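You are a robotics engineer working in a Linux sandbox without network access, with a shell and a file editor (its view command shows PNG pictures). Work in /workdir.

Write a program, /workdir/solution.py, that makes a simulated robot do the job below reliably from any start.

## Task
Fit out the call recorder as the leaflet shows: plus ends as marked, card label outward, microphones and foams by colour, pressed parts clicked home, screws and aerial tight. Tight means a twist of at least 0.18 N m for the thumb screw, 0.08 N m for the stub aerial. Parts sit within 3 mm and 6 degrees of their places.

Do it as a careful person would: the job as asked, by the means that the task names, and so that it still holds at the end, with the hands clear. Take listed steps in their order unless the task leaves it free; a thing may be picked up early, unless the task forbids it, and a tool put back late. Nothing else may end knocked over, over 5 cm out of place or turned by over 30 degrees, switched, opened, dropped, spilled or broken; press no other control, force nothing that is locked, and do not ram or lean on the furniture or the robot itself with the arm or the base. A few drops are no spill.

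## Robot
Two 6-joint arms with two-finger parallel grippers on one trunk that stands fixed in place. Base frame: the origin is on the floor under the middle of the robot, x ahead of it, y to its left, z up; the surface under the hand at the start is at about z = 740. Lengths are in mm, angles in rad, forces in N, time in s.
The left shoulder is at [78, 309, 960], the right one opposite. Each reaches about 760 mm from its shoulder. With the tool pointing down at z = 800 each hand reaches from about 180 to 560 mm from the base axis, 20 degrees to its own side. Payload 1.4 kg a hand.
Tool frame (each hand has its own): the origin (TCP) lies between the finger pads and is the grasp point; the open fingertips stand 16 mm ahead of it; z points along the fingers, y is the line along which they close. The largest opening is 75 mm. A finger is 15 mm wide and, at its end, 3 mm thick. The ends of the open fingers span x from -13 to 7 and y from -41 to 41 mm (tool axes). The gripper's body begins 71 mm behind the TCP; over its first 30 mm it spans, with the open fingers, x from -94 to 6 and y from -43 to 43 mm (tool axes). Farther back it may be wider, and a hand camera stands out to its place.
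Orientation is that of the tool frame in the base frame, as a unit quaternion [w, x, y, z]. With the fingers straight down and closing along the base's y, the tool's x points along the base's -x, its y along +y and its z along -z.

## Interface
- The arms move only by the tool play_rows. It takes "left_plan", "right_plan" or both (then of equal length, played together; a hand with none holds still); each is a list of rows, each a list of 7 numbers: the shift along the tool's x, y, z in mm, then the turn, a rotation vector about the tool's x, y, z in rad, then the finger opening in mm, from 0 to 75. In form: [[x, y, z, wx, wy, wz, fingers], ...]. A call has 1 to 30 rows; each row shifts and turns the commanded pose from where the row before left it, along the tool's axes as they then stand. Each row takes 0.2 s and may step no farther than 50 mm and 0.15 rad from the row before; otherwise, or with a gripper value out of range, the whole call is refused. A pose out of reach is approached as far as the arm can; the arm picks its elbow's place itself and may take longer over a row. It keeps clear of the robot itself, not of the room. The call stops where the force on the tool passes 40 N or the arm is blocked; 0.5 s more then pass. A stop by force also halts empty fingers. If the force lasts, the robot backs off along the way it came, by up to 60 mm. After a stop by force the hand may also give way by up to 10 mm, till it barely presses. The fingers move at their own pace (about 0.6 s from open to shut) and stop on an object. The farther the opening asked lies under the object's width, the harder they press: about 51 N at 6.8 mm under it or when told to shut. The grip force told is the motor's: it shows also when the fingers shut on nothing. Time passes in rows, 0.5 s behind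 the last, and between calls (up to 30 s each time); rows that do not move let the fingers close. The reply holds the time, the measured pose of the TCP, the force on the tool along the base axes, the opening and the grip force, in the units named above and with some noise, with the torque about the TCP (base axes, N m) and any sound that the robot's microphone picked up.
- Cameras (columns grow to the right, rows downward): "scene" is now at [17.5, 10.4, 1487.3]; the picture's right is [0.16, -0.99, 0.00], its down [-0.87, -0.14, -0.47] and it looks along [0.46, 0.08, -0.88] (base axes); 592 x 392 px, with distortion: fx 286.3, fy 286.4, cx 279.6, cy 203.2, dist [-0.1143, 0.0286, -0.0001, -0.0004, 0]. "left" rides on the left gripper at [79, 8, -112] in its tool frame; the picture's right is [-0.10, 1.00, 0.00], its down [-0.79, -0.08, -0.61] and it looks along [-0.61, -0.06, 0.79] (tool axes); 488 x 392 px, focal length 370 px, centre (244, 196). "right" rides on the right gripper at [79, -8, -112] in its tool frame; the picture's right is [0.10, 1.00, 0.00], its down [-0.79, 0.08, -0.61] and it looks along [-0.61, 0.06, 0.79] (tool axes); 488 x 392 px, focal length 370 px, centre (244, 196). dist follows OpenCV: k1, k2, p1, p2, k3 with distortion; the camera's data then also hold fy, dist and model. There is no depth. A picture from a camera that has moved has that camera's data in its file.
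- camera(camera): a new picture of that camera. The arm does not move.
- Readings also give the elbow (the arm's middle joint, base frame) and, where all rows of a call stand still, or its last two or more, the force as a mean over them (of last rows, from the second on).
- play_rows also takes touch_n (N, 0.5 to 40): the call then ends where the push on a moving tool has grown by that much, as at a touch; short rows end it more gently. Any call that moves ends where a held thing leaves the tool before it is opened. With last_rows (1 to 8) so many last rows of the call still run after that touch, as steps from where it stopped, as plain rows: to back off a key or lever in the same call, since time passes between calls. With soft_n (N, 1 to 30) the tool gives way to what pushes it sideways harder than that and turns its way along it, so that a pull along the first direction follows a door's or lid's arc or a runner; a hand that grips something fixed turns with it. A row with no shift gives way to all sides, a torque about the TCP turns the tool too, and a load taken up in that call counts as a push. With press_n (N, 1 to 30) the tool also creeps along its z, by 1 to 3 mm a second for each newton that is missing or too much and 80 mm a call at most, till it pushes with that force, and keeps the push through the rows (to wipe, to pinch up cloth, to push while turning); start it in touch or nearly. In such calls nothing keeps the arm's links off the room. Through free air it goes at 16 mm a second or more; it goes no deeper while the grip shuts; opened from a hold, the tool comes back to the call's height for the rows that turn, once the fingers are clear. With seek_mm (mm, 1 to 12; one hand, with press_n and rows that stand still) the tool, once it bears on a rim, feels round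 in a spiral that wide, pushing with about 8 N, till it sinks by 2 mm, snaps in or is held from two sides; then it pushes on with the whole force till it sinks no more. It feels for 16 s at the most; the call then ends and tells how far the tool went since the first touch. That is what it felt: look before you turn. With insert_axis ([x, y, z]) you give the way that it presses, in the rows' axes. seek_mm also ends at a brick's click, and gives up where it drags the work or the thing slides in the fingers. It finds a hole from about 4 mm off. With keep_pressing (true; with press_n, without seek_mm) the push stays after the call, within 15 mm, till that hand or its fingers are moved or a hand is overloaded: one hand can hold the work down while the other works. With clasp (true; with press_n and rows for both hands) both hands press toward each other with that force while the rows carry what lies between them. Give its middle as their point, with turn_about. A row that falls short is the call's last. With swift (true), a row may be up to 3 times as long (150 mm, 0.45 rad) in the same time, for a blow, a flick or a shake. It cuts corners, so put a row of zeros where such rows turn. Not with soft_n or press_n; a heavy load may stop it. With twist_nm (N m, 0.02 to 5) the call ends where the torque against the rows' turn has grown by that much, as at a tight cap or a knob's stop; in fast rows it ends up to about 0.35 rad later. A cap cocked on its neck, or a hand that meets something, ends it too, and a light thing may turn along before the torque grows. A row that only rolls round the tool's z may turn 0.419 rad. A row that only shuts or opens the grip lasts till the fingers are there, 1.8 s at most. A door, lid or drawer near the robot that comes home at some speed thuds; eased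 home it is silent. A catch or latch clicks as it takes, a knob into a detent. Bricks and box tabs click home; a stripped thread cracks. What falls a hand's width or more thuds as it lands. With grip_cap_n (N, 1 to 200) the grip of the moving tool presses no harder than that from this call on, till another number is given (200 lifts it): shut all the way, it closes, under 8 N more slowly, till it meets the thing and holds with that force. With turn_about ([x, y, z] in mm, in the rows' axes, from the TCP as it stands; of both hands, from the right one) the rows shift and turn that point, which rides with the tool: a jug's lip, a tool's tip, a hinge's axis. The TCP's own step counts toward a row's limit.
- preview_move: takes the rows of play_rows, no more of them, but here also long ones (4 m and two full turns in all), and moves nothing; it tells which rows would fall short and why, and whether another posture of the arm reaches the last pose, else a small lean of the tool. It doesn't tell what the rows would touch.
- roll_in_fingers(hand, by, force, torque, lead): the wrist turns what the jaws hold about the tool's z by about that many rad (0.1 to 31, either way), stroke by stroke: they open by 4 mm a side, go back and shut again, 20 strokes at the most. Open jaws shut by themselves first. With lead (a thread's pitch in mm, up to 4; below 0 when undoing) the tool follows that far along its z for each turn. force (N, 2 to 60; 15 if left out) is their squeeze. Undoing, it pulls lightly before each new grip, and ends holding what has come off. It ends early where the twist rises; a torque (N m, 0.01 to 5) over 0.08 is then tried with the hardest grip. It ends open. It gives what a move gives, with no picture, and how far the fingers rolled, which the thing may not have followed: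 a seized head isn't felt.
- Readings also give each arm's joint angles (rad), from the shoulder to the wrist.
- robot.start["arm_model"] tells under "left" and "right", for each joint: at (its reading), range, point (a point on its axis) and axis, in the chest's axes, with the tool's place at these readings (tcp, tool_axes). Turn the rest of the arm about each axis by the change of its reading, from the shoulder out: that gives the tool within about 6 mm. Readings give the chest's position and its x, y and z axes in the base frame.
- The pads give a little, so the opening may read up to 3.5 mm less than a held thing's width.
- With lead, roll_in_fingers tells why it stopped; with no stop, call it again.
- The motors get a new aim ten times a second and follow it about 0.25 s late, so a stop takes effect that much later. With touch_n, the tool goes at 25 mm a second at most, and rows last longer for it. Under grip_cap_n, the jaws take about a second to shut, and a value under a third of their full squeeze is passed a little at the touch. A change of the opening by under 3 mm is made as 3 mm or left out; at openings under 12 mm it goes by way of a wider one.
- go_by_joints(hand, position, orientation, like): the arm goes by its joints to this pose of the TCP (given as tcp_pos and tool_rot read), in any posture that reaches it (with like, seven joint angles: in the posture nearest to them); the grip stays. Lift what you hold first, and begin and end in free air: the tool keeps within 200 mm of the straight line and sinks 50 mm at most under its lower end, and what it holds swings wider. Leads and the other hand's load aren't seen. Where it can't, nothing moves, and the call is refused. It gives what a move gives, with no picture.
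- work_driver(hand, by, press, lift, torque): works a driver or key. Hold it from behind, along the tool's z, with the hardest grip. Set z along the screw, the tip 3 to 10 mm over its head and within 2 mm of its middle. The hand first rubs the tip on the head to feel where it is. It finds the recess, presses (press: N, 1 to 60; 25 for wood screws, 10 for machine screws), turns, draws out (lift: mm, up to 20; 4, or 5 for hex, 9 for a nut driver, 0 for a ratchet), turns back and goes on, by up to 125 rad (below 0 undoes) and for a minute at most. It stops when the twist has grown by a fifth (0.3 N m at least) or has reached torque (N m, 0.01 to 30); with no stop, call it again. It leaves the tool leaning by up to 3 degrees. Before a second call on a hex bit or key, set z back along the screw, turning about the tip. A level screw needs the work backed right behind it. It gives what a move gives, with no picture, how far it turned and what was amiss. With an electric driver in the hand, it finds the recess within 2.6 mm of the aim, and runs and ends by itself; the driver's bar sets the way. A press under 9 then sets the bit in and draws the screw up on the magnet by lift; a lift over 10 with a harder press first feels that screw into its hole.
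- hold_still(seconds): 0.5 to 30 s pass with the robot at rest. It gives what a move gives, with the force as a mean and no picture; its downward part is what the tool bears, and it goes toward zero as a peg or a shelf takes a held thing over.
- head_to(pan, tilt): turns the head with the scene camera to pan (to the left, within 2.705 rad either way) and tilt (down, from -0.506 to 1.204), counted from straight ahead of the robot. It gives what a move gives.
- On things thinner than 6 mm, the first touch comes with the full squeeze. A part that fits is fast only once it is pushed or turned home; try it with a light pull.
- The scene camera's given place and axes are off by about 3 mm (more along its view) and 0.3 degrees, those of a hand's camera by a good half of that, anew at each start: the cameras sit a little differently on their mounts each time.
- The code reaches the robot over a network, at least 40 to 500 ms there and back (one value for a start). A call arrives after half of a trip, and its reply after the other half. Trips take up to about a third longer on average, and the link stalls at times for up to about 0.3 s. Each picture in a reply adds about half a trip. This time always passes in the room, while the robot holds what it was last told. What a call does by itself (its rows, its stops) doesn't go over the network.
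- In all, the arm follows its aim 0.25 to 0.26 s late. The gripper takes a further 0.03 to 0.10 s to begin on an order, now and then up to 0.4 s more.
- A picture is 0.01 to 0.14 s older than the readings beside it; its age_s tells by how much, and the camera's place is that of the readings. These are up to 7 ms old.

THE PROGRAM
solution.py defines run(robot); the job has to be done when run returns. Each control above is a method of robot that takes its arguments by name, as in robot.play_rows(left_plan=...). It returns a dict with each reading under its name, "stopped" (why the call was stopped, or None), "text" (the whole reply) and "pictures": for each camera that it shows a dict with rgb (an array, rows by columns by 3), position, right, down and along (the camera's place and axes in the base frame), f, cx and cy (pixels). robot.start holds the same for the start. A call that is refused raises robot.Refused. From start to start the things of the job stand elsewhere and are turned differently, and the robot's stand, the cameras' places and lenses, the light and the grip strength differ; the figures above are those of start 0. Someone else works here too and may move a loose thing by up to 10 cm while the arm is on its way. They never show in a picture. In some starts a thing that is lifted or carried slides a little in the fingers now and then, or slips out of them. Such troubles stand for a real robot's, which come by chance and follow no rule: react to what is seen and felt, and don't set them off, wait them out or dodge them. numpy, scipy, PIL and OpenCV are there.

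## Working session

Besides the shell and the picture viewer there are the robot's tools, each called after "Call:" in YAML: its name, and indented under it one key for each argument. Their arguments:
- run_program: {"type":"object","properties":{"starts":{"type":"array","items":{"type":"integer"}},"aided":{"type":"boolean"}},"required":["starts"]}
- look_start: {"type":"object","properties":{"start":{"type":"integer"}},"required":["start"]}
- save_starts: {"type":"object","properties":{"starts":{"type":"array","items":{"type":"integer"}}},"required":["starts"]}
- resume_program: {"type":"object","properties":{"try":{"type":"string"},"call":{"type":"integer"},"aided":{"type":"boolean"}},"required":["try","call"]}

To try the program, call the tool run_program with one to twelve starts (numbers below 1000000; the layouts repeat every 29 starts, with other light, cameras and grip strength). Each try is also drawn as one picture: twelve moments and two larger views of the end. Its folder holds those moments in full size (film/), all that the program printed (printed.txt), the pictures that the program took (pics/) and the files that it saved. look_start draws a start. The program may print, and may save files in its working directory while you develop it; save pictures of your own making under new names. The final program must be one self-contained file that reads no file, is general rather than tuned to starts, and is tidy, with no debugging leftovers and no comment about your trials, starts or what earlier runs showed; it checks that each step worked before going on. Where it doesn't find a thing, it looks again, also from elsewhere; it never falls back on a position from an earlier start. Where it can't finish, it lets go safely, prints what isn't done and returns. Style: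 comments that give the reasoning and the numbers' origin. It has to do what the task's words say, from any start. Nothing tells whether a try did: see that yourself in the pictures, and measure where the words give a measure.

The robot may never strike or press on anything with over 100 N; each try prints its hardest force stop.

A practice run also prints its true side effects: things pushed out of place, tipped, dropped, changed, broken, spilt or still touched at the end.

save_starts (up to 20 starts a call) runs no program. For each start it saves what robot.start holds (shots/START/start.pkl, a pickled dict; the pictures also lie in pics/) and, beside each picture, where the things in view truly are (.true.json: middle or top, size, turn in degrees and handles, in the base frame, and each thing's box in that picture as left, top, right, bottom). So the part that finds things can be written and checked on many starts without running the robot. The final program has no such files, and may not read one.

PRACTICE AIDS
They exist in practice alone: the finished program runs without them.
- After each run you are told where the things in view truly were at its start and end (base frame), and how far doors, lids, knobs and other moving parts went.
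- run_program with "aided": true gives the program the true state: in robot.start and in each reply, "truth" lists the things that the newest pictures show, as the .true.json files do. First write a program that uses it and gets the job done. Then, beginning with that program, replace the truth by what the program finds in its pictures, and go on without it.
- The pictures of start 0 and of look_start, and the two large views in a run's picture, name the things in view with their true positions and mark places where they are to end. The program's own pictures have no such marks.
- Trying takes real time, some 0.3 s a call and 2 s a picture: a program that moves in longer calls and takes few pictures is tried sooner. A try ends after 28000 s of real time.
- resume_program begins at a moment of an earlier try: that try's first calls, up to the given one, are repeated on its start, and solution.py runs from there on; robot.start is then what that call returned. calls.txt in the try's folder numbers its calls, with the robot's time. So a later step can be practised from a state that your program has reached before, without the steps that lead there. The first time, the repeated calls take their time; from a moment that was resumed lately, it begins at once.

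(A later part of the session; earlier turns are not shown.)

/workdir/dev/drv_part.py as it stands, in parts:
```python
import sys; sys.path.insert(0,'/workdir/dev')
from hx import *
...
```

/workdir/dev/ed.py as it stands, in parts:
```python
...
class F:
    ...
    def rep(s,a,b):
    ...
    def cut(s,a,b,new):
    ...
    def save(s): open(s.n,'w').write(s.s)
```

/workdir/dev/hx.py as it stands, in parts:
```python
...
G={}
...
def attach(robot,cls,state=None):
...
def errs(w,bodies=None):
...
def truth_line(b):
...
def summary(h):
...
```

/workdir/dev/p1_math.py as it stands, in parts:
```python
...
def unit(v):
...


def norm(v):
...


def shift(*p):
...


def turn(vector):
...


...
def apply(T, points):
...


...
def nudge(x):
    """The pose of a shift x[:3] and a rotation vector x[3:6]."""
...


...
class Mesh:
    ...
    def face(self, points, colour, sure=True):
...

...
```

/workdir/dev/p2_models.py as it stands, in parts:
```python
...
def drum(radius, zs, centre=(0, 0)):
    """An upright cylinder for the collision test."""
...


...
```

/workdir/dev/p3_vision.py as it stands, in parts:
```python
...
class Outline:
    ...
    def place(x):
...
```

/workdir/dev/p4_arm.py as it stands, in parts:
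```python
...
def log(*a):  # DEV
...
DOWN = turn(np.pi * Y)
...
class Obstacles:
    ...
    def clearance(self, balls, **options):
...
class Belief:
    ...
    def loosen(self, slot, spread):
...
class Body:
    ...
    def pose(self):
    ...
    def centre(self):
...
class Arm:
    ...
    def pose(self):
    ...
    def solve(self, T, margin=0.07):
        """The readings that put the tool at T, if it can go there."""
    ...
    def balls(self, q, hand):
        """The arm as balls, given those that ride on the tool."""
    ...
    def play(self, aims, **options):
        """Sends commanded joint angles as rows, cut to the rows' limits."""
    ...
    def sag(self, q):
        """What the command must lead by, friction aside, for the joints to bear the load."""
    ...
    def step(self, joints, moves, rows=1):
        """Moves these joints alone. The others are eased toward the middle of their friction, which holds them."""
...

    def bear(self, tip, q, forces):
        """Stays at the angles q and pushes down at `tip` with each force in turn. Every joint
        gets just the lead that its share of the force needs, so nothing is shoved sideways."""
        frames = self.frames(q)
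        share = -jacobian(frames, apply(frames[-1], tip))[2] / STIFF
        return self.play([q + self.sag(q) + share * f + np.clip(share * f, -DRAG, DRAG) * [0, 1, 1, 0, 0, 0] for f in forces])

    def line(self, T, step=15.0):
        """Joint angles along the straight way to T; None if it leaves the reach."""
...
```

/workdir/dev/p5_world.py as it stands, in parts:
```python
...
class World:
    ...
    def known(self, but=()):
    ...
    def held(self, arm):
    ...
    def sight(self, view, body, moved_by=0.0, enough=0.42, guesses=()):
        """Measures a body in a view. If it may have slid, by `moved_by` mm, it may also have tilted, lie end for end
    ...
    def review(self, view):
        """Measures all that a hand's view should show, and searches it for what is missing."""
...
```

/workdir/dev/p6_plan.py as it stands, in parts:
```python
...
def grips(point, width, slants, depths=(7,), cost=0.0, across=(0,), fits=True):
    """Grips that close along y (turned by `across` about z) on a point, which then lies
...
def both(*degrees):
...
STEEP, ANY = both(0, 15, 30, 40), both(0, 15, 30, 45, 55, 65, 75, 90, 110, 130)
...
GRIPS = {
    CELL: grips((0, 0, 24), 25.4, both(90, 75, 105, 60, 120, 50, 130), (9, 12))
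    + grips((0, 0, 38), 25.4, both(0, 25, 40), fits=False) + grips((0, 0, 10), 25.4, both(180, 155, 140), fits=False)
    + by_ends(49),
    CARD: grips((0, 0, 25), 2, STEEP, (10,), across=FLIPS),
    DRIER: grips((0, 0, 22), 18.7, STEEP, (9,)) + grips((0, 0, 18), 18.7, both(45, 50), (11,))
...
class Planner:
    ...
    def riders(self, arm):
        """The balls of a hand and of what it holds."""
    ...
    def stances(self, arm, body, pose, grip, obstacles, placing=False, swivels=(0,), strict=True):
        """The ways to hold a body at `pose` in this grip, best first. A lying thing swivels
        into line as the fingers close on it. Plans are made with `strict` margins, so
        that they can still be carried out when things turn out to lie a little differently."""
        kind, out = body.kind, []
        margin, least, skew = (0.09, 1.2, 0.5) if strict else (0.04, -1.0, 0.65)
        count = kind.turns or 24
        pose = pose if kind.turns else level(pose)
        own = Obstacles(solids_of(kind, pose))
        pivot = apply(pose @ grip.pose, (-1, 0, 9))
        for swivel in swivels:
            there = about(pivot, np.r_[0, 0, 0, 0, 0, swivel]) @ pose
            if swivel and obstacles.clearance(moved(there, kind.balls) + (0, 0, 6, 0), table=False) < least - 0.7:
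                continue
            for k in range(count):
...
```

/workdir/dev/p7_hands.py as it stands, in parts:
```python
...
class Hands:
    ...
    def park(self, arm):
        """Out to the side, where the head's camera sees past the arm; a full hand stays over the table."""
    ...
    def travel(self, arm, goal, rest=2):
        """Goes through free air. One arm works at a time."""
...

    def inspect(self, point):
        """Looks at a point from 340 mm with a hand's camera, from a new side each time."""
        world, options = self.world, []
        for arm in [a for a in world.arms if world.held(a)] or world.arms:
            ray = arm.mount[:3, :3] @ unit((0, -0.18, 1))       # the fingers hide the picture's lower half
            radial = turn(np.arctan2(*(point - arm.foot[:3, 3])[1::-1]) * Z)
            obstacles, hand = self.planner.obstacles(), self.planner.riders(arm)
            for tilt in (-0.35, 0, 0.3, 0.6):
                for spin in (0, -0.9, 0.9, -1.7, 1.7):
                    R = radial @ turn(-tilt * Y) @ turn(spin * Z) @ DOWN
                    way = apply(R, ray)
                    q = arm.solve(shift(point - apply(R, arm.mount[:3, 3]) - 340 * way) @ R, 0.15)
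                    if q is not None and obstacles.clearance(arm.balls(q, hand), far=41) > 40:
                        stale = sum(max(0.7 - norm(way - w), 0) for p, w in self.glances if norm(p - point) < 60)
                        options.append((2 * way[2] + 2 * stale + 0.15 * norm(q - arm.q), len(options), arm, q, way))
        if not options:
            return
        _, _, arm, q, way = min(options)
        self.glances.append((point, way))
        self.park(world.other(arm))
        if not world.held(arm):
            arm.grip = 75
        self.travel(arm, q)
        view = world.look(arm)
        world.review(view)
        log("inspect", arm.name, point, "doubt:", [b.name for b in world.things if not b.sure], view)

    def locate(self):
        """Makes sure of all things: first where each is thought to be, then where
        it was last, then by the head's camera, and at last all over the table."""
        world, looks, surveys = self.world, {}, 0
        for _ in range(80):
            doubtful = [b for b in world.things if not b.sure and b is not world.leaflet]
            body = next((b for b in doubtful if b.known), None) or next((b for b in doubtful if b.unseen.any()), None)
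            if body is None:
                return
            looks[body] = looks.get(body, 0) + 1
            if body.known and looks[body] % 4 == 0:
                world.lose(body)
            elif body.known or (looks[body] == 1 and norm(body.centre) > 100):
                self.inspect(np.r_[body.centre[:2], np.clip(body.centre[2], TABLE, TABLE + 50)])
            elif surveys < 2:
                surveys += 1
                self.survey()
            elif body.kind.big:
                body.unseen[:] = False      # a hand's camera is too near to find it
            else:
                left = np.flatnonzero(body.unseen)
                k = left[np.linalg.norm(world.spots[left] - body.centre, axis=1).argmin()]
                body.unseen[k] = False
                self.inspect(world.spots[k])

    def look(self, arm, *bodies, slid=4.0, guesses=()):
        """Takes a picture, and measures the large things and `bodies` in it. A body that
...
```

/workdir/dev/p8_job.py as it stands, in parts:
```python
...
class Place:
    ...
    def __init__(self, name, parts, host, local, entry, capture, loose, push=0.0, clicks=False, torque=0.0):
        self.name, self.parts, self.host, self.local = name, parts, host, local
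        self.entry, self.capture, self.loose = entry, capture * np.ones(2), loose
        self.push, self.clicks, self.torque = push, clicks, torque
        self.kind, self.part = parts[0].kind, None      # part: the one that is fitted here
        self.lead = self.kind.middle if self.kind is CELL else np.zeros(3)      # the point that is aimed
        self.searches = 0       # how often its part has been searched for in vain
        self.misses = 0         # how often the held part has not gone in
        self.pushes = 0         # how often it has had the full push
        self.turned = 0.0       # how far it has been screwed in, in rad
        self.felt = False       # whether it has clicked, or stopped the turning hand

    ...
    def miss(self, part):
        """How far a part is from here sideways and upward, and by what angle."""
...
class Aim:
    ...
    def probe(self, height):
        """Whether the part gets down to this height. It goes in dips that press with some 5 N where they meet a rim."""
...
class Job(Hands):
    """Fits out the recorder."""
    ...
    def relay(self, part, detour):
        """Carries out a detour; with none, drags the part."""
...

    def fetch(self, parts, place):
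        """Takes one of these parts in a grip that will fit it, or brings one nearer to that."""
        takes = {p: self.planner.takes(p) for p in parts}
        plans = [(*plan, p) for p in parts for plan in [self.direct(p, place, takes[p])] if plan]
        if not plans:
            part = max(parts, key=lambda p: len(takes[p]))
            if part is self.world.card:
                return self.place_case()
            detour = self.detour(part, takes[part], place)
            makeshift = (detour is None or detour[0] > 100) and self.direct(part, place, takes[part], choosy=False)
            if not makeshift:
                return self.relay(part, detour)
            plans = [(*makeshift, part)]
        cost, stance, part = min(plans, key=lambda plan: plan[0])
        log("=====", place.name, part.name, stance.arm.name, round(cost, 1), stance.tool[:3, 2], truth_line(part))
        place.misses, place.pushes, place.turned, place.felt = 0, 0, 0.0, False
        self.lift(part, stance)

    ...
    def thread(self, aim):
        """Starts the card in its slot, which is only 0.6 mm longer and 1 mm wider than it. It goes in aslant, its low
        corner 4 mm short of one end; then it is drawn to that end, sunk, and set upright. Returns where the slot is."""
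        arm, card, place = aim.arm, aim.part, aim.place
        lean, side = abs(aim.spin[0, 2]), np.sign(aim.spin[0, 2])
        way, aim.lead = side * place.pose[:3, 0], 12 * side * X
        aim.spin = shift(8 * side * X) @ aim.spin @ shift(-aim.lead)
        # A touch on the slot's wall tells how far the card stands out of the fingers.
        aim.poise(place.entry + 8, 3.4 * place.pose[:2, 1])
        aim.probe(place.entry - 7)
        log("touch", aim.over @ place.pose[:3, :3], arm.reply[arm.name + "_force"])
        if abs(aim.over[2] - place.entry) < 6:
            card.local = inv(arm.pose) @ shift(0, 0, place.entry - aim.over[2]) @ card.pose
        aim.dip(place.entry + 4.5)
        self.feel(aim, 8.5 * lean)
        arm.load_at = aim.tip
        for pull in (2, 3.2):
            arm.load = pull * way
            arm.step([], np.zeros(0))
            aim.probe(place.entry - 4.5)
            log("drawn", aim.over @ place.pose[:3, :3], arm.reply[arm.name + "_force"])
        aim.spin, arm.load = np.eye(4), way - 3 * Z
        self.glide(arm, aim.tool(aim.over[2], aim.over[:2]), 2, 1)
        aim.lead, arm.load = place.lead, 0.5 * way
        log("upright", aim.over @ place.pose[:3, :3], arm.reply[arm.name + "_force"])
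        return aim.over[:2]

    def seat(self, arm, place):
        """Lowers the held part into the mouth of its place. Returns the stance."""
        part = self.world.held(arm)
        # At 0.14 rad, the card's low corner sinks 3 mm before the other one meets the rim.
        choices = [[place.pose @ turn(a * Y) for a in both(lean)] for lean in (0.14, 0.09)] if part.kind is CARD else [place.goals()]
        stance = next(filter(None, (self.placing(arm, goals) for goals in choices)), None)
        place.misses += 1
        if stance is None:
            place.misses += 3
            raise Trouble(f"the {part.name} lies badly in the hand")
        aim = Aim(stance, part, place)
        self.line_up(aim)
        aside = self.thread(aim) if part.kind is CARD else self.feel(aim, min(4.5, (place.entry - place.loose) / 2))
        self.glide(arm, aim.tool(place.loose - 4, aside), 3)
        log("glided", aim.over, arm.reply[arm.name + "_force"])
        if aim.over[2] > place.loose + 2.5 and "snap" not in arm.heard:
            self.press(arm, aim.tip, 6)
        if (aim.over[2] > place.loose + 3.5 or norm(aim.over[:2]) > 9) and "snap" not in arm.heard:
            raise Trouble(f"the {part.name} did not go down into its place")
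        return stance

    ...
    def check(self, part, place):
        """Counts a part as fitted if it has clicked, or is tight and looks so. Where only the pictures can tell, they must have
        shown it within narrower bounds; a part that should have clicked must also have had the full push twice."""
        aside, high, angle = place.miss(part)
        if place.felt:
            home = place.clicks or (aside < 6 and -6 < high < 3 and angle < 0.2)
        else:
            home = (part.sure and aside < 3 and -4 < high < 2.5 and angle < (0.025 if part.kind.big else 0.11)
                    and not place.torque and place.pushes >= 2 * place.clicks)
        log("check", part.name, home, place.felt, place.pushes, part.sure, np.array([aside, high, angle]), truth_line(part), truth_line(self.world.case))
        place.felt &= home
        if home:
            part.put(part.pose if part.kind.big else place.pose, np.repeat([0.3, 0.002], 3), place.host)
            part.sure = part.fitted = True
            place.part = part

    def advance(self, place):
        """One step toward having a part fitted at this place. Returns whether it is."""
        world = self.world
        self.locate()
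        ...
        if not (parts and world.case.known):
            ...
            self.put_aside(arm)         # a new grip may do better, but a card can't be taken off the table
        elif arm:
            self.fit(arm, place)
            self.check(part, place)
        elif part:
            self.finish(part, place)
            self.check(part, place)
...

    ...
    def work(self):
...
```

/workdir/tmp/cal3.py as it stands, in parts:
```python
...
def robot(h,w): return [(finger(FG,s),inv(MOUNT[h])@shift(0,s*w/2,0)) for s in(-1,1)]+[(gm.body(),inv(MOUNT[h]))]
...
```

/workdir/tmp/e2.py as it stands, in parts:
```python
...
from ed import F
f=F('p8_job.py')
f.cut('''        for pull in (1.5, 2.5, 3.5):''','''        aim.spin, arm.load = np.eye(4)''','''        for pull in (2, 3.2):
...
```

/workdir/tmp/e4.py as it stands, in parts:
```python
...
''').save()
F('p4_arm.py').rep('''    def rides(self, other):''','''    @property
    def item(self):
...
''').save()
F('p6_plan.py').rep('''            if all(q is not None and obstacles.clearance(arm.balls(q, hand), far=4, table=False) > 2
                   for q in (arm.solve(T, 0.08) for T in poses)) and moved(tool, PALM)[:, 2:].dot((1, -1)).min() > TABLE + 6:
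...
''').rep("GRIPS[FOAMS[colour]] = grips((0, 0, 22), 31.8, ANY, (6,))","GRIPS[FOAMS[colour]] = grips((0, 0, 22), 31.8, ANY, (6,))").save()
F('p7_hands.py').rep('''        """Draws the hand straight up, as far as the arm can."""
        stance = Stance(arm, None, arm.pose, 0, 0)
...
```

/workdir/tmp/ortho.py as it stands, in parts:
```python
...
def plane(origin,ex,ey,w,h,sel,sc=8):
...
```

```bash
cd /workdir && cat > tmp/e1.py <<'E'
import sys; sys.path.insert(0,'/workdir/dev')
from ed import F
F('p4_arm.py').rep('''    def bear(self, tip, q, forces):''','''    def unload(self):
        """Draws the shoulder up by less than its friction: the hand stays, but presses with some 1.5 N only."""
        return self.play([self.motors + self.sag(self.q) - self.drag * [0, 0.6, 0, 0, 0, 0]] * 3)

    def bear(self, tip, q, forces):''').save()
F('p6_plan.py').rep("count = kind.turns or 24","count = kind.turns or (24 if strict else 48)").save()
F('p7_hands.py').cut("    def inspect(self, point):","    def locate(self):",'''    def face(self, point, arms, distance, along=np.zeros(3)):
        """Takes a picture of a point with one of these arms: from a new side
        each time, and steeply or else `along` a line. Returns the view, or None."""
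        world, options = self.world, []
        for arm in arms:
            ray = arm.mount[:3, :3] @ unit((0, -0.18, 1))       # the fingers hide the picture's lower half
            radial = turn(np.arctan2(*(point - arm.foot[:3, 3])[1::-1]) * Z)
            obstacles = self.planner.obstacles(arm=arm if world.held(world.other(arm)) else None)
            for tilt, spin in itertools.product((-0.35, 0, 0.3, 0.6), both(0, 0.9, 1.7)):
                R = radial @ turn(-tilt * Y) @ turn(spin * Z) @ DOWN
                way = apply(R, ray)
                q = arm.solve(shift(point - apply(R, arm.mount[:3, 3]) - distance * way) @ R, 0.15)
                if q is not None and obstacles.clearance(arm.balls(q, self.planner.riders(arm)), far=41) > distance / 8.5:
                    stale = sum(max(0.7 - norm(way - w), 0) for p, w in self.glances if norm(p - point) < 60)
                    cost = 2 * way[2] + 2 * min(stale, 1.5) - 8 * abs(way @ along) + 0.15 * norm(q - arm.q)
                    options.append((cost, len(options), arm, q, way))
        if not options:
            return None
        _, _, arm, q, way = min(options)
        self.glances.append((point, way))
        if not world.held(world.other(arm)):
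            self.park(world.other(arm))
        if not world.held(arm):
            arm.grip = 75
        self.travel(arm, q)
        return world.look(arm)

    def inspect(self, point):
        """Measures and searches all round a point; with the hand that holds something, if one does."""
        world = self.world
        view = self.face(point, [a for a in world.arms if world.held(a)] or world.arms, 340)
        if view:
            world.review(view)
            log("inspect", view.carrier.name, point, "doubt:", [b.name for b in world.things if not b.sure], view)

''').rep("+ 2 * min(stale, 1.5) - 8","+ 2 * stale - 8").rep("far=41) > distance / 8.5:","far=50) > distance / 8.5:").save()
F('p8_job.py').rep("""        self.misses = 0         # how often the held part has not gone in
""","""        self.balks = 0          # how often no hand has had room at its part
        self.misses = 0         # how often the held part has not gone in
""").rep('''    def fetch(self, parts, place):
        """Takes one of these parts in a grip that will fit it, or brings one nearer to that."""
        takes = {p: self.planner.takes(p) for p in parts}
''','''    def unblock(self, part):
        """Lays another loose part elsewhere, if only that is in the hand's way. Returns whether it has."""
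        for other in self.world.known([part, self.world.card]):
            if not (other.kind.big or other.fitted) and norm(other.centre - part.centre) < 200 and self.planner.takes(part, [other]):
                detour = self.detour(other, self.planner.takes(other), avoid=[drum(200, (TABLE, TABLE + 60), part.centre[:2])])
                if detour:
                    self.relay(other, detour)
                    return True
        return False

    def fetch(self, parts, place):
        """Takes one of these parts in a grip that will fit it, or brings one nearer to that."""
        takes = {p: self.planner.takes(p) for p in parts}
        if not any(takes.values()):
            if self.unblock(parts[0]):
                return
            place.balks += 1        # by turns, it is tried with less room and dragged
            takes = {p: self.planner.takes(p, strict=not place.balks % 2) for p in parts}
''').rep('''        for pull in (2, 3.2):
            arm.load = pull * way
            arm.step([], np.zeros(0))
            aim.probe(place.entry - 4.5)
            log("drawn", aim.over @ place.pose[:3, :3], arm.reply[arm.name + "_force"])
''','''        for pull in (2, 2.6, 3.2):      # more would turn it in the fingers
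            arm.load = pull * way
            arm.unload()
            log("pulled", aim.over @ place.pose[:3, :3], arm.reply[arm.name + "_force"])
            if aim.probe(place.entry - 5):
                break
            log("drawn", aim.over @ place.pose[:3, :3], arm.reply[arm.name + "_force"])
''').rep('''    def seat(self, arm, place):''','''    def study(self, place):
        """The hand that holds the card sees it on edge, which doesn't show how it leans in its own plane.
        So a free hand looks at its face: in the other one, or in the slot, where it may be wedged on a corner."""
        world, card, wedges = self.world, self.world.card, []
        holder = card.parent if card.parent in world.arms else None
        if holder:
            self.travel(holder, holder.solve(shift(380, 220 * holder.side, 900) @ DOWN))
        else:
            for lean in both(0.3, 0.55, 0.8, 1.05, 1.3):
                side, sin, cos = np.sign(lean), abs(np.sin(lean)), np.cos(lean)
                corner = shift(side * (12 - 24 * sin ** 2), 0, 12 - 24 * sin * cos)
                wedges.append(place.pose @ corner @ turn(lean * Y) @ shift(-12 * side * X))
        view = self.face(card.centre, [a for a in world.arms if a is not holder], 300 if holder else 240, card.pose[:3, 1])
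        if view:
            world.sight(view, world.case)
            world.belief.loosen(card.slot, (2, 0, 3, 0, 0.15, 0))
            card.sure = bool(world.sight(view, card, 0.5, guesses=wedges) or holder)
            log("study", card.sure, gap(place.pose if not holder else holder.pose @ inv(self.grips[holder].pose), card.pose), card.pose[:3, 2], errs(world, [card, world.case]), truth_line(card), view)

    def seat(self, arm, place):''').rep('''        aside, high, angle = place.miss(part)
        if place.felt:''','''        if part is self.world.card and not place.felt:
            self.study(place)
        aside, high, angle = place.miss(part)
        if place.felt:''').rep('''        elif arm:
            self.fit(arm, place)
''','''        elif arm:
            if part is world.card and place.misses:
                self.study(place)
            self.fit(arm, place)
''').save()
E
python tmp/e1.py && cat dev/drv_part.py && cat > dev/drv_x.py <<'E'
import sys; sys.path.insert(0,'/workdir/dev')
from hx import *
GRIPS[FOAMS['yellow']]=grips((0,0,33),31.8,ANY,(6,))
class J(Job):
    def glide(s,arm,T,step=10.0,rest=2):
        part=s.world.held(arm)
        if part and part.kind.soft and step==3 and G.get('in'):
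            start=arm.pose
            for k in (1,2,3,4):
                Job.glide(s,arm,start@nudge(gap(start,T)*k/4),3,rest);s.robot.camera(camera=arm.name)
                log('stage',k,round((arm.pose-start)[2,3],1),truth_line(part))
            G['in']=0
        else: Job.glide(s,arm,T,step,rest)
    def feel(s,aim,depth):
        r=Job.feel(s,aim,depth)
        if aim.part.kind.soft: G['in']=1;log('stage 0',truth_line(aim.part))
        return r
    def fit(s,arm,place):
        if place.name=='card' and not place.misses: s.study(place)
        Job.fit(s,arm,place)
        if place.name=='card': s.study(place)
def run(robot):
    h=attach(robot,J);G["most"]=10;G["cap"]=800
    for p in h.places:
        if p.name.split()[-1] not in('card','microphone','foam'): p.part=p.parts[0]
    h.advance_=h.advance;J.advance=lambda s,p:True if p.part else Job.advance(s,p)
    del h.advance_
    try: h.work()
    except Capped: print('capped')
    summary(h)
E
cp dev/drv_x.py solution.py; python -c "import sys; sys.path.insert(0,'dev'); import hx"
```

```text
import sys; sys.path.insert(0,'/workdir/dev')
from hx import *
def run(robot):
    h=attach(robot,Job);G["most"]=5;G["cap"]=600
    try:
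        h.survey(); h.persist(lambda: h.locate() or h.place_case(), 12)
        for place in h.places[4:7]:
            if not h.persist(lambda: h.advance(place), 12): break
    except Capped: print('capped')
    summary(h)
```

Call:
run_program:
  starts: [69,76,77,80,86]
  aided: true

```text
start 69: the program crashed; ended at 289 s after 128 calls; force stops 0; side effects: none; picture: runs/030_start69/film.png
truly, at the start (base frame, mm): recorder case middle [478.0, -50.0, 764.0], turned -90.0 degrees; drier canister middle [600.0, -11.0, 755.0], turned 70.0 degrees; recorder lid middle [691.0, 261.0, 760.0], turned -81.0 degrees; recorder cell middle [338.0, -102.0, 753.0], turned -154.0 degrees; recorder cell middle [299.0, -37.0, 753.0], turned -114.0 degrees; recorder cell middle [445.0, 404.0, 753.0], turned -1.0 degrees; recorder cell middle [456.0, 78.0, 753.0], turned 0.0 degrees; memory card middle [430.0, 293.0, 765.0], turned -90.0 degrees; thumb screw middle [355.0, -238.0, 753.0], turned -89.0 degrees; thumb screw middle [300.0, -416.0, 752.0], turned -136.0 degrees; stub aerial middle [492.0, -400.0, 804.0], turned -90.0 degrees; red microphone middle [565.0, -208.0, 750.0], turned -38.0 degrees; yellow microphone middle [584.0, -274.0, 750.0], turned -69.0 degrees; red foam windshield middle [427.0, -235.0, 790.0], turned -90.0 degrees; yellow foam windshield middle [427.0, -295.0, 790.0], turned -90.0 degrees; drilled block middle [460.0, -325.0, 759.0], turned -90.0 degrees
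truly, at the end (base frame, mm): recorder case middle [371.0, -48.0, 764.0], turned -180.0 degrees; drier canister middle [600.0, -11.0, 755.0], turned 70.0 degrees; recorder lid middle [691.0, 261.0, 760.0], turned -81.0 degrees; recorder cell middle [276.0, 203.0, 753.0], turned 45.0 degrees; recorder cell middle [315.0, 124.0, 753.0], turned 45.0 degrees; recorder cell middle [445.0, 404.0, 753.0], turned -1.0 degrees; recorder cell middle [456.0, 78.0, 753.0], turned 0.0 degrees; memory card middle [430.0, 293.0, 765.0], turned -90.0 degrees; thumb screw middle [355.0, -238.0, 753.0], turned -89.0 degrees; thumb screw middle [300.0, -416.0, 752.0], turned -136.0 degrees; red microphone middle [565.0, -208.0, 750.0], turned -38.0 degrees; red foam windshield middle [427.0, -235.0, 790.0], turned -90.0 degrees; yellow foam windshield middle [427.0, -295.0, 790.0], turned -90.0 degrees; drilled block middle [460.0, -325.0, 759.0], turned -90.0 degrees; cell board middle [465.0, 215.0, 750.0], turned -90.0 degrees
Traceback (most recent call last):
  File "solution.py", line 28, in run
    try: h.work()
         ~~~~~~^^
  File "/workdir/dev/p8_job.py", line 602, in work
    if not self.persist(lambda: self.advance(place), 24):
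           ~~~~~~~~~~~~^^^^^^^^^^^^^^^^^^^^^^^^^^^^^^^^^
  File "/workdir/dev/p8_job.py", line 581, in persist
    if step():
       ~~~~^^
  File "/workdir/dev/p8_job.py", line 602, in <lambda>
    if not self.persist(lambda: self.advance(place), 24):
                                ~~~~~~~~~~~~^^^^^^^
  File "solution.py", line 26, in <lambda>
    h.advance_=h.advance;J.advance=lambda s,p:True if p.part else Job.advance(s,p)
                                                                  ~~~~~~~~~~~^^^^^
  File "/workdir/dev/hx.py", line 48, in <lambda>
    Job._advance=Job.advance;Job.advance=lambda s,p:(dump(s),log('advance',p.name),s._advance(p))[2]
                                                     ~~~~^^^
  File "/workdir/dev/hx.py", line 39, in dump
    P(open(f"state/{G['R'].n:04d}.pkl",'wb')).dump(job)
    ~~~~~~~~~~~~~~~~~~~~~~~~~~~~~~~~~~~~~~~~~~~~~~^^^^^
_pickle.PicklingError: Can't pickle <class '<run_path>.J'>: import of module '<run_path>' failed

start 76: the program crashed; ended at 245 s after 111 calls; force stops 0; side effects: none; picture: runs/030_start76/film.png
truly, at the start (base frame, mm): recorder case middle [566.0, 107.0, 764.0], turned -94.0 degrees; drier canister middle [471.0, 533.0, 755.0], turned 48.0 degrees; recorder lid middle [765.0, 471.0, 760.0], turned 22.0 degrees; recorder cell middle [368.0, 379.0, 753.0], turned 80.0 degrees; recorder cell middle [442.0, 293.0, 758.0], turned -178.0 degrees; recorder cell middle [713.0, 150.0, 753.0], turned 90.0 degrees; recorder cell middle [393.0, 89.0, 753.0], turned -18.0 degrees; thumb screw middle [377.0, -162.0, 752.0], turned -148.0 degrees; thumb screw middle [393.0, -341.0, 752.0], turned -129.0 degrees; red microphone middle [543.0, -41.0, 750.0], turned -61.0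 degrees; yellow microphone middle [585.0, -146.0, 750.0], turned -29.0 degrees; red foam windshield middle [477.0, -85.0, 790.0], turned -90.0 degrees; yellow foam windshield middle [477.0, -145.0, 790.0], turned -90.0 degrees; drilled block middle [510.0, -175.0, 759.0], turned -90.0 degrees; cell board middle [533.0, 365.0, 750.0], turned -93.0 degrees
truly, at the end (base frame, mm): recorder case middle [376.0, 101.0, 764.0], turned 120.0 degrees; drier canister middle [471.0, 533.0, 755.0], turned 48.0 degrees; recorder lid middle [765.0, 471.0, 760.0], turned 22.0 degrees; recorder cell middle [317.0, -118.0, 753.0], turned 45.0 degrees; memory card middle [503.0, 445.0, 765.0], turned -93.0 degrees; thumb screw middle [377.0, -162.0, 752.0], turned -148.0 degrees; thumb screw middle [393.0, -341.0, 752.0], turned -129.0 degrees; stub aerial middle [542.0, -250.0, 804.0], turned -90.0 degrees; red microphone middle [543.0, -41.0, 750.0], turned -61.0 degrees; yellow microphone middle [585.0, -146.0, 750.0], turned -29.0 degrees; red foam windshield middle [477.0, -85.0, 790.0], turned -90.0 degrees; yellow foam windshield middle [477.0, -145.0, 790.0], turned -90.0 degrees; drilled block middle [510.0, -175.0, 759.0], turned -90.0 degrees; cell board middle [533.0, 365.0, 750.0], turned -93.0 degrees; leaflet middle [871.0, 4.0, 873.0], turned -86.0 degrees
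Traceback (most recent call last):
  File "solution.py", line 28, in run
    try: h.work()
         ~~~~~~^^
  File "/workdir/dev/p8_job.py", line 602, in work
    if not self.persist(lambda: self.advance(place), 24):
           ~~~~~~~~~~~~^^^^^^^^^^^^^^^^^^^^^^^^^^^^^^^^^
  File "/workdir/dev/p8_job.py", line 581, in persist
    if step():
       ~~~~^^
  File "/workdir/dev/p8_job.py", line 602, in <lambda>
    if not self.persist(lambda: self.advance(place), 24):
                                ~~~~~~~~~~~~^^^^^^^
  File "solution.py", line 26, in <lambda>
    h.advance_=h.advance;J.advance=lambda s,p:True if p.part else Job.advance(s,p)
                                                                  ~~~~~~~~~~~^^^^^
  File "/workdir/dev/hx.py", line 48, in <lambda>
    Job._advance=Job.advance;Job.advance=lambda s,p:(dump(s),log('advance',p.name),s._advance(p))[2]
                                                     ~~~~^^^
  File "/workdir/dev/hx.py", line 39, in dump
    P(open(f"state/{G['R'].n:04d}.pkl",'wb')).dump(job)
    ~~~~~~~~~~~~~~~~~~~~~~~~~~~~~~~~~~~~~~~~~~~~~~^^^^^
_pickle.PicklingError: Can't pickle <class '<run_path>.J'>: import of module '<run_path>' failed

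start 77: the program crashed; ended at 184 s after 87 calls; force stops 0; side effects: none; picture: runs/030_start77/film.png
truly, at the start (base frame, mm): recorder case middle [610.0, 62.0, 764.0], turned 7.0 degrees; drier canister middle [262.0, 142.0, 755.0], turned 74.0 degrees; recorder lid middle [630.0, 334.0, 760.0], turned -77.0 degrees; recorder cell middle [405.0, -17.0, 753.0], turned 24.0 degrees; recorder cell middle [425.0, 350.0, 762.0], turned -9.0 degrees; recorder cell middle [317.0, 332.0, 753.0], turned 7.0 degrees; recorder cell middle [382.0, 113.0, 753.0], turned 57.0 degrees; memory card middle [421.0, 380.0, 765.0], turned -90.0 degrees; thumb screw middle [513.0, -285.0, 770.0], turned -100.0 degrees; thumb screw middle [251.0, -296.0, 753.0], turned 155.0 degrees; stub aerial middle [566.0, -340.0, 804.0], turned -100.0 degrees; red microphone middle [657.0, -173.0, 750.0], turned -23.0 degrees; yellow microphone middle [622.0, -269.0, 750.0], turned -31.0 degrees; red foam windshield middle [532.0, -166.0, 790.0], turned -100.0 degrees; yellow foam windshield middle [521.0, -225.0, 790.0], turned -100.0 degrees; cell board middle [455.0, 302.0, 750.0], turned -90.0 degrees
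truly, at the end (base frame, mm): recorder case middle [354.0, -136.0, 764.0], turned 165.0 degrees; recorder lid middle [630.0, 334.0, 760.0], turned -77.0 degrees; recorder cell middle [425.0, 350.0, 762.0], turned -9.0 degrees; recorder cell middle [317.0, 332.0, 753.0], turned 7.0 degrees; memory card middle [421.0, 380.0, 765.0], turned -90.0 degrees; thumb screw middle [513.0, -285.0, 770.0], turned -100.0 degrees; thumb screw middle [251.0, -296.0, 753.0], turned 155.0 degrees; stub aerial middle [566.0, -340.0, 804.0], turned -100.0 degrees; red microphone middle [657.0, -173.0, 750.0], turned -23.0 degrees; yellow microphone middle [622.0, -269.0, 750.0], turned -31.0 degrees; red foam windshield middle [532.0, -166.0, 790.0], turned -100.0 degrees; yellow foam windshield middle [521.0, -225.0, 790.0], turned -100.0 degrees; drilled block middle [548.0, -261.0, 759.0], turned -100.0 degrees
Traceback (most recent call last):
  File "solution.py", line 28, in run
    try: h.work()
         ~~~~~~^^
  File "/workdir/dev/p8_job.py", line 602, in work
    if not self.persist(lambda: self.advance(place), 24):
           ~~~~~~~~~~~~^^^^^^^^^^^^^^^^^^^^^^^^^^^^^^^^^
  File "/workdir/dev/p8_job.py", line 581, in persist
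    if step():
       ~~~~^^
  File "/workdir/dev/p8_job.py", line 602, in <lambda>
    if not self.persist(lambda: self.advance(place), 24):
                                ~~~~~~~~~~~~^^^^^^^
  File "solution.py", line 26, in <lambda>
    h.advance_=h.advance;J.advance=lambda s,p:True if p.part else Job.advance(s,p)
                                                                  ~~~~~~~~~~~^^^^^
  File "/workdir/dev/hx.py", line 48, in <lambda>
    Job._advance=Job.advance;Job.advance=lambda s,p:(dump(s),log('advance',p.name),s._advance(p))[2]
                                                     ~~~~^^^
  File "/workdir/dev/hx.py", line 39, in dump
    P(open(f"state/{G['R'].n:04d}.pkl",'wb')).dump(job)
    ~~~~~~~~~~~~~~~~~~~~~~~~~~~~~~~~~~~~~~~~~~~~~~^^^^^
_pickle.PicklingError: Can't pickle <class '<run_path>.J'>: import of module '<run_path>' failed

start 80: the program crashed; ended at 98 s after 37 calls; force stops 0; side effects: none; picture: runs/030_start80/film.png
truly, at the start (base frame, mm): recorder case middle [434.0, -153.0, 764.0], turned 176.0 degrees; drier canister middle [711.0, -127.0, 755.0], turned -141.0 degrees; recorder lid middle [700.0, 200.0, 760.0], turned -108.0 degrees; recorder cell middle [699.0, -68.0, 753.0], turned -171.0 degrees; recorder cell middle [506.0, -22.0, 753.0], turned -144.0 degrees; recorder cell middle [255.0, 136.0, 753.0], turned 120.0 degrees; recorder cell middle [603.0, -207.0, 753.0], turned 37.0 degrees; memory card middle [415.0, 210.0, 765.0], turned -88.0 degrees; thumb screw middle [435.0, -487.0, 770.0], turned -89.0 degrees; thumb screw middle [317.0, -525.0, 749.0], turned 27.0 degrees; stub aerial middle [497.0, -532.0, 804.0], turned -89.0 degrees; red microphone middle [600.0, -342.0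, 750.0], turned 126.0 degrees; yellow microphone middle [575.0, -404.0, 750.0], turned -14.0 degrees; red foam windshield middle [431.0, -367.0, 790.0], turned -89.0 degrees; yellow foam windshield middle [431.0, -427.0, 790.0], turned -89.0 degrees; cell board middle [453.0, 133.0, 750.0], turned -88.0 degrees
truly, at the end (base frame, mm): recorder case middle [434.0, -153.0, 764.0], turned 176.0 degrees; drier canister middle [711.0, -127.0, 755.0], turned -141.0 degrees; recorder lid middle [700.0, 200.0, 760.0], turned -108.0 degrees; recorder cell middle [699.0, -68.0, 753.0], turned -171.0 degrees; recorder cell middle [506.0, -22.0, 753.0], turned -144.0 degrees; recorder cell middle [255.0, 136.0, 753.0], turned 120.0 degrees; recorder cell middle [603.0, -207.0, 753.0], turned 37.0 degrees; memory card middle [415.0, 210.0, 765.0], turned -88.0 degrees; thumb screw middle [435.0, -487.0, 770.0], turned -89.0 degrees; thumb screw middle [317.0, -525.0, 749.0], turned 27.0 degrees; stub aerial middle [497.0, -532.0, 804.0], turned -89.0 degrees; red microphone middle [600.0, -342.0, 750.0], turned 126.0 degrees; yellow microphone middle [575.0, -404.0, 750.0], turned -14.0 degrees; red foam windshield middle [431.0, -367.0, 790.0], turned -89.0 degrees; yellow foam windshield middle [431.0, -427.0, 790.0], turned -89.0 degrees; cell board middle [453.0, 133.0, 750.0], turned -88.0 degrees
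Traceback (most recent call last):
  File "solution.py", line 28, in run
    try: h.work()
         ~~~~~~^^
  File "/workdir/dev/p8_job.py", line 602, in work
    if not self.persist(lambda: self.advance(place), 24):
           ~~~~~~~~~~~~^^^^^^^^^^^^^^^^^^^^^^^^^^^^^^^^^
  File "/workdir/dev/p8_job.py", line 581, in persist
    if step():
       ~~~~^^
  File "/workdir/dev/p8_job.py", line 602, in <lambda>
    if not self.persist(lambda: self.advance(place), 24):
                                ~~~~~~~~~~~~^^^^^^^
  File "solution.py", line 26, in <lambda>
    h.advance_=h.advance;J.advance=lambda s,p:True if p.part else Job.advance(s,p)
                                                                  ~~~~~~~~~~~^^^^^
  File "/workdir/dev/hx.py", line 48, in <lambda>
    Job._advance=Job.advance;Job.advance=lambda s,p:(dump(s),log('advance',p.name),s._advance(p))[2]
                                                     ~~~~^^^
  File "/workdir/dev/hx.py", line 39, in dump
    P(open(f"state/{G['R'].n:04d}.pkl",'wb')).dump(job)
    ~~~~~~~~~~~~~~~~~~~~~~~~~~~~~~~~~~~~~~~~~~~~~~^^^^^
_pickle.PicklingError: Can't pickle <class '<run_path>.J'>: import of module '<run_path>' failed

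start 86: the program crashed; ended at 167 s after 64 calls; force stops 0; side effects: none; picture: runs/030_start86/film.png
truly, at the start (base frame, mm): recorder case middle [446.0, 119.0, 764.0], turned 9.0 degrees; drier canister middle [647.0, 420.0, 755.0], turned 85.0 degrees; recorder lid middle [802.0, 387.0, 760.0], turned 104.0 degrees; recorder cell middle [436.0, 353.0, 761.0], turned -8.0 degrees; recorder cell middle [350.0, 388.0, 753.0], turned 151.0 degrees; recorder cell middle [666.0, 333.0, 753.0], turned -139.0 degrees; recorder cell middle [638.0, 155.0, 753.0], turned -144.0 degrees; memory card middle [471.0, 420.0, 765.0], turned -89.0 degrees; thumb screw middle [279.0, -174.0, 753.0], turned -10.0 degrees; thumb screw middle [512.0, -377.0, 749.0], turned -93.0 degrees; red microphone middle [588.0, -100.0, 750.0], turned -27.0 degrees; yellow microphone middle [540.0, -145.0, 790.0], turned -90.0 degrees; red foam windshield middle [477.0, -85.0, 790.0], turned -90.0 degrees; yellow foam windshield middle [477.0, -145.0, 790.0], turned -90.0 degrees; drilled block middle [510.0, -175.0, 759.0], turned -90.0 degrees; cell board middle [508.0, 343.0, 750.0], turned -89.0 degrees
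truly, at the end (base frame, mm): recorder case middle [318.0, -2.0, 764.0], turned 90.0 degrees; drier canister middle [647.0, 420.0, 755.0], turned 85.0 degrees; recorder lid middle [802.0, 387.0, 760.0], turned 104.0 degrees; recorder cell middle [436.0, 353.0, 761.0], turned -8.0 degrees; recorder cell middle [350.0, 388.0, 753.0], turned 151.0 degrees; recorder cell middle [666.0, 333.0, 753.0], turned -139.0 degrees; recorder cell middle [638.0, 155.0, 753.0], turned -144.0 degrees; memory card middle [471.0, 420.0, 765.0], turned -89.0 degrees; thumb screw middle [279.0, -174.0, 753.0], turned -10.0 degrees; thumb screw middle [512.0, -377.0, 749.0], turned -93.0 degrees; stub aerial middle [542.0, -250.0, 804.0], turned -90.0 degrees; red microphone middle [588.0, -100.0, 750.0], turned -27.0 degrees; yellow microphone middle [540.0, -145.0, 790.0], turned -90.0 degrees; red foam windshield middle [477.0, -85.0, 790.0], turned -90.0 degrees; yellow foam windshield middle [477.0, -145.0, 790.0], turned -90.0 degrees; drilled block middle [510.0, -175.0, 759.0], turned -90.0 degrees
Traceback (most recent call last):
  File "solution.py", line 28, in run
    try: h.work()
         ~~~~~~^^
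  File "/workdir/dev/p8_job.py", line 602, in work
    if not self.persist(lambda: self.advance(place), 24):
           ~~~~~~~~~~~~^^^^^^^^^^^^^^^^^^^^^^^^^^^^^^^^^
  File "/workdir/dev/p8_job.py", line 581, in persist
    if step():
       ~~~~^^
  File "/workdir/dev/p8_job.py", line 602, in <lambda>
    if not self.persist(lambda: self.advance(place), 24):
                                ~~~~~~~~~~~~^^^^^^^
  File "solution.py", line 26, in <lambda>
    h.advance_=h.advance;J.advance=lambda s,p:True if p.part else Job.advance(s,p)
                                                                  ~~~~~~~~~~~^^^^^
  File "/workdir/dev/hx.py", line 48, in <lambda>
    Job._advance=Job.advance;Job.advance=lambda s,p:(dump(s),log('advance',p.name),s._advance(p))[2]
                                                     ~~~~^^^
  File "/workdir/dev/hx.py", line 39, in dump
    P(open(f"state/{G['R'].n:04d}.pkl",'wb')).dump(job)
    ~~~~~~~~~~~~~~~~~~~~~~~~~~~~~~~~~~~~~~~~~~~~~~^^^^^
_pickle.PicklingError: Can't pickle <class '<run_path>.J'>: import of module '<run_path>' failed
```

```bash
cd /workdir && cat dev/drv_x.py && cat dev/hx.py && cat dev/drv_full.py && cat dev/build.py && wc dev/p*.py
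```

```text
import sys; sys.path.insert(0,'/workdir/dev')
from hx import *
GRIPS[FOAMS['yellow']]=grips((0,0,33),31.8,ANY,(6,))
class J(Job):
    def glide(s,arm,T,step=10.0,rest=2):
        part=s.world.held(arm)
        if part and part.kind.soft and step==3 and G.get('in'):
            start=arm.pose
            for k in (1,2,3,4):
                Job.glide(s,arm,start@nudge(gap(start,T)*k/4),3,rest);s.robot.camera(camera=arm.name)
                log('stage',k,round((arm.pose-start)[2,3],1),truth_line(part))
            G['in']=0
        else: Job.glide(s,arm,T,step,rest)
    def feel(s,aim,depth):
        r=Job.feel(s,aim,depth)
        if aim.part.kind.soft: G['in']=1;log('stage 0',truth_line(aim.part))
        return r
    def fit(s,arm,place):
        if place.name=='card' and not place.misses: s.study(place)
        Job.fit(s,arm,place)
        if place.name=='card': s.study(place)
def run(robot):
    h=attach(robot,J);G["most"]=10;G["cap"]=800
    for p in h.places:
        if p.name.split()[-1] not in('card','microphone','foam'): p.part=p.parts[0]
    h.advance_=h.advance;J.advance=lambda s,p:True if p.part else Job.advance(s,p)
    del h.advance_
    try: h.work()
    except Capped: print('capped')
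    summary(h)
"""dev harness: logging, overlays, recording, state for resuming"""
import pickle,sys,os,time,traceback,io
import p8_job,p2_models,p6_plan
from p8_job import *
from tw import draw,truth_of,NAMES
np.set_printoptions(precision=2,suppress=True,linewidth=220)
class Capped(Exception): pass
class Rec:
    def __init__(s,robot): s.r=robot;s.start=robot.start;s.Refused=robot.Refused;s.n=0;s.t=robot.start.get('t',0);s.truth=robot.start.get('truth');s.last=''
    def __getattr__(s,name):
        def f(**k):
            s.n+=1;s.last=name
            if s.n>G.get('cap',2400): raise Capped()
            out=getattr(s.r,name)(**k);s.t=out.get('t',s.t)
            if out.get('truth'): s.truth=out['truth']
            for line in out.get('text','').split('\n'):
                if any(w in line.lower() for w in('sound','heard','click','thud','stopped','crack','out of reach')) and 'stopped: None' not in line: log('   >>',line[:200])
            return out
        return f
G={}
def log(*a):
    R=G['R'];a=list(a)
    for k,x in enumerate(a):
        if isinstance(x,View):
            os.makedirs('ov',exist_ok=True);name=f'ov/{R.n:04d}.jpg';a[k]=name
            cv2.imwrite(name,draw(G['w'],x,2)[:,:,::-1],[cv2.IMWRITE_JPEG_QUALITY,80])
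            w=G['w'];pickle.dump(dict(raw=cv2.imencode('.png',np.clip(x.raw,0,255).astype(np.uint8))[1],gain=w.gains[x.carrier],f=x.f,centre=x.centre,pose=x.pose,cam=x.carrier.name,widths=[m.width for m in w.arms],mounts=[m.mount for m in w.arms],things={b.name:b.pose for b in w.known()},truth=R.truth),open(name[:-3]+'pkl','wb'))
        elif isinstance(x,(float,np.floating)): a[k]=round(float(x),2)
    print(f'[{R.n} {R.t:.0f}]',*a,file=G['f'],flush=True)
KINDS=[CASE,LID,LEAFLET,CARD,BLOCK,BOARD,CELL,DRIER,SCREW,AERIAL,*MICROPHONES.values(),*FOAMS.values()]
class P(pickle.Pickler):
    def persistent_id(s,o):
        if isinstance(o,Rec): return 'R'
        if isinstance(o,Kind): return KINDS.index(o)
class U(pickle.Unpickler):
    def persistent_load(s,i): return G['R'] if i=='R' else KINDS[i]
def dump(job):
    os.makedirs('state',exist_ok=True)
    P(open(f"state/{G['R'].n:04d}.pkl",'wb')).dump(job)
def trouble(*a):
    log('!!',*a);G['tr']=G.get('tr',0)+1
    if G['tr']>G.get('most',99): raise Capped()
def patch():
    for m in list(sys.modules.values()):
        if getattr(m,'__name__','').startswith('p') and getattr(m,'__file__','') and '/workdir/dev' in m.__file__ and hasattr(m,'log'):
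            m.log=log;m.errs=errs;m.truth_line=truth_line;m.print=trouble
    if not hasattr(Job,'_advance'):
        Job._advance=Job.advance;Job.advance=lambda s,p:(dump(s),log('advance',p.name),s._advance(p))[2]
def attach(robot,cls,state=None):
    R=G['R']=Rec(robot);G['f']=open('log.txt','w');patch()
    h=U(open(state,'rb')).load() if state else cls(R)
    G['w']=h.world;return h
def load(state):
    G['R']=Rec.__new__(Rec);G['R'].__dict__.update(n=0,t=0,truth=None);h=U(open(state,'rb')).load();G['w']=h.world;return h
def errs(w,bodies=None):
    T=G['R'].truth or []
    return ' '.join(f"{b.name}:{(b.centre-t['centre']).round(1)}" for b in bodies or w.known() for t in [truth_of(b,T)] if t)
def truth_line(b):
    t=truth_of(b,G['R'].truth or [])
    return t and f"{t['centre']} yaw {t['yaw']} tilt {t['tilt']}"
def summary(h):
    print('t',round(G['R'].t),'calls',G['R'].n,'undone',[p.name for p in h.places if p.part is None])
import sys; sys.path.insert(0,'/workdir/dev')
from hx import *
def run(robot):
    h=attach(robot,Job);G["most"]=12;G["cap"]=1700
    try: h.work()
    except Capped: print('capped')
    summary(h)
"""dev: joins the parts into one self-contained file"""
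import re,sys,ast
out=[]
for n in ('p1_math','p2_models','p3_vision','p4_arm','p5_world','p6_plan','p7_hands','p8_job'):
    lines=[l for l in open(f'/workdir/dev/{n}.py').read().split('\n')
           if not(re.match(r'from p\d_',l) or '# DEV' in l or re.match(r'\s*log\(',l))]
    out.append('\n'.join(lines).strip('\n'))
text=open('/workdir/dev/head.txt').read()+'\n\n\n'.join(out)+'\n\n\ndef run(robot):\n    Job(robot).work()\n'
text=re.sub(r'\n{4,}','\n\n\n',text);text=re.sub(r'\n\n\n(?=    )','\n\n',text)
ast.parse(text)
assert not re.search(r'\b(log|errs|truth_line|peek)\(',re.sub(r'np\.log\w*\(','',text))
open(sys.argv[1] if len(sys.argv)>1 else '/workdir/solution.py','w').write(text);print(len(text.split('\n')),'lines')
   168    803   5921 dev/p1_math.py
   194   1615  10496 dev/p2_models.py
   360   2396  18356 dev/p3_vision.py
   437   2846  20962 dev/p4_arm.py
   380   2775  22705 dev/p5_world.py
   237   1885  13497 dev/p6_plan.py
   365   2216  19024 dev/p7_hands.py
   606   4378  35323 dev/p8_job.py
  2747  18914 146284 total
```

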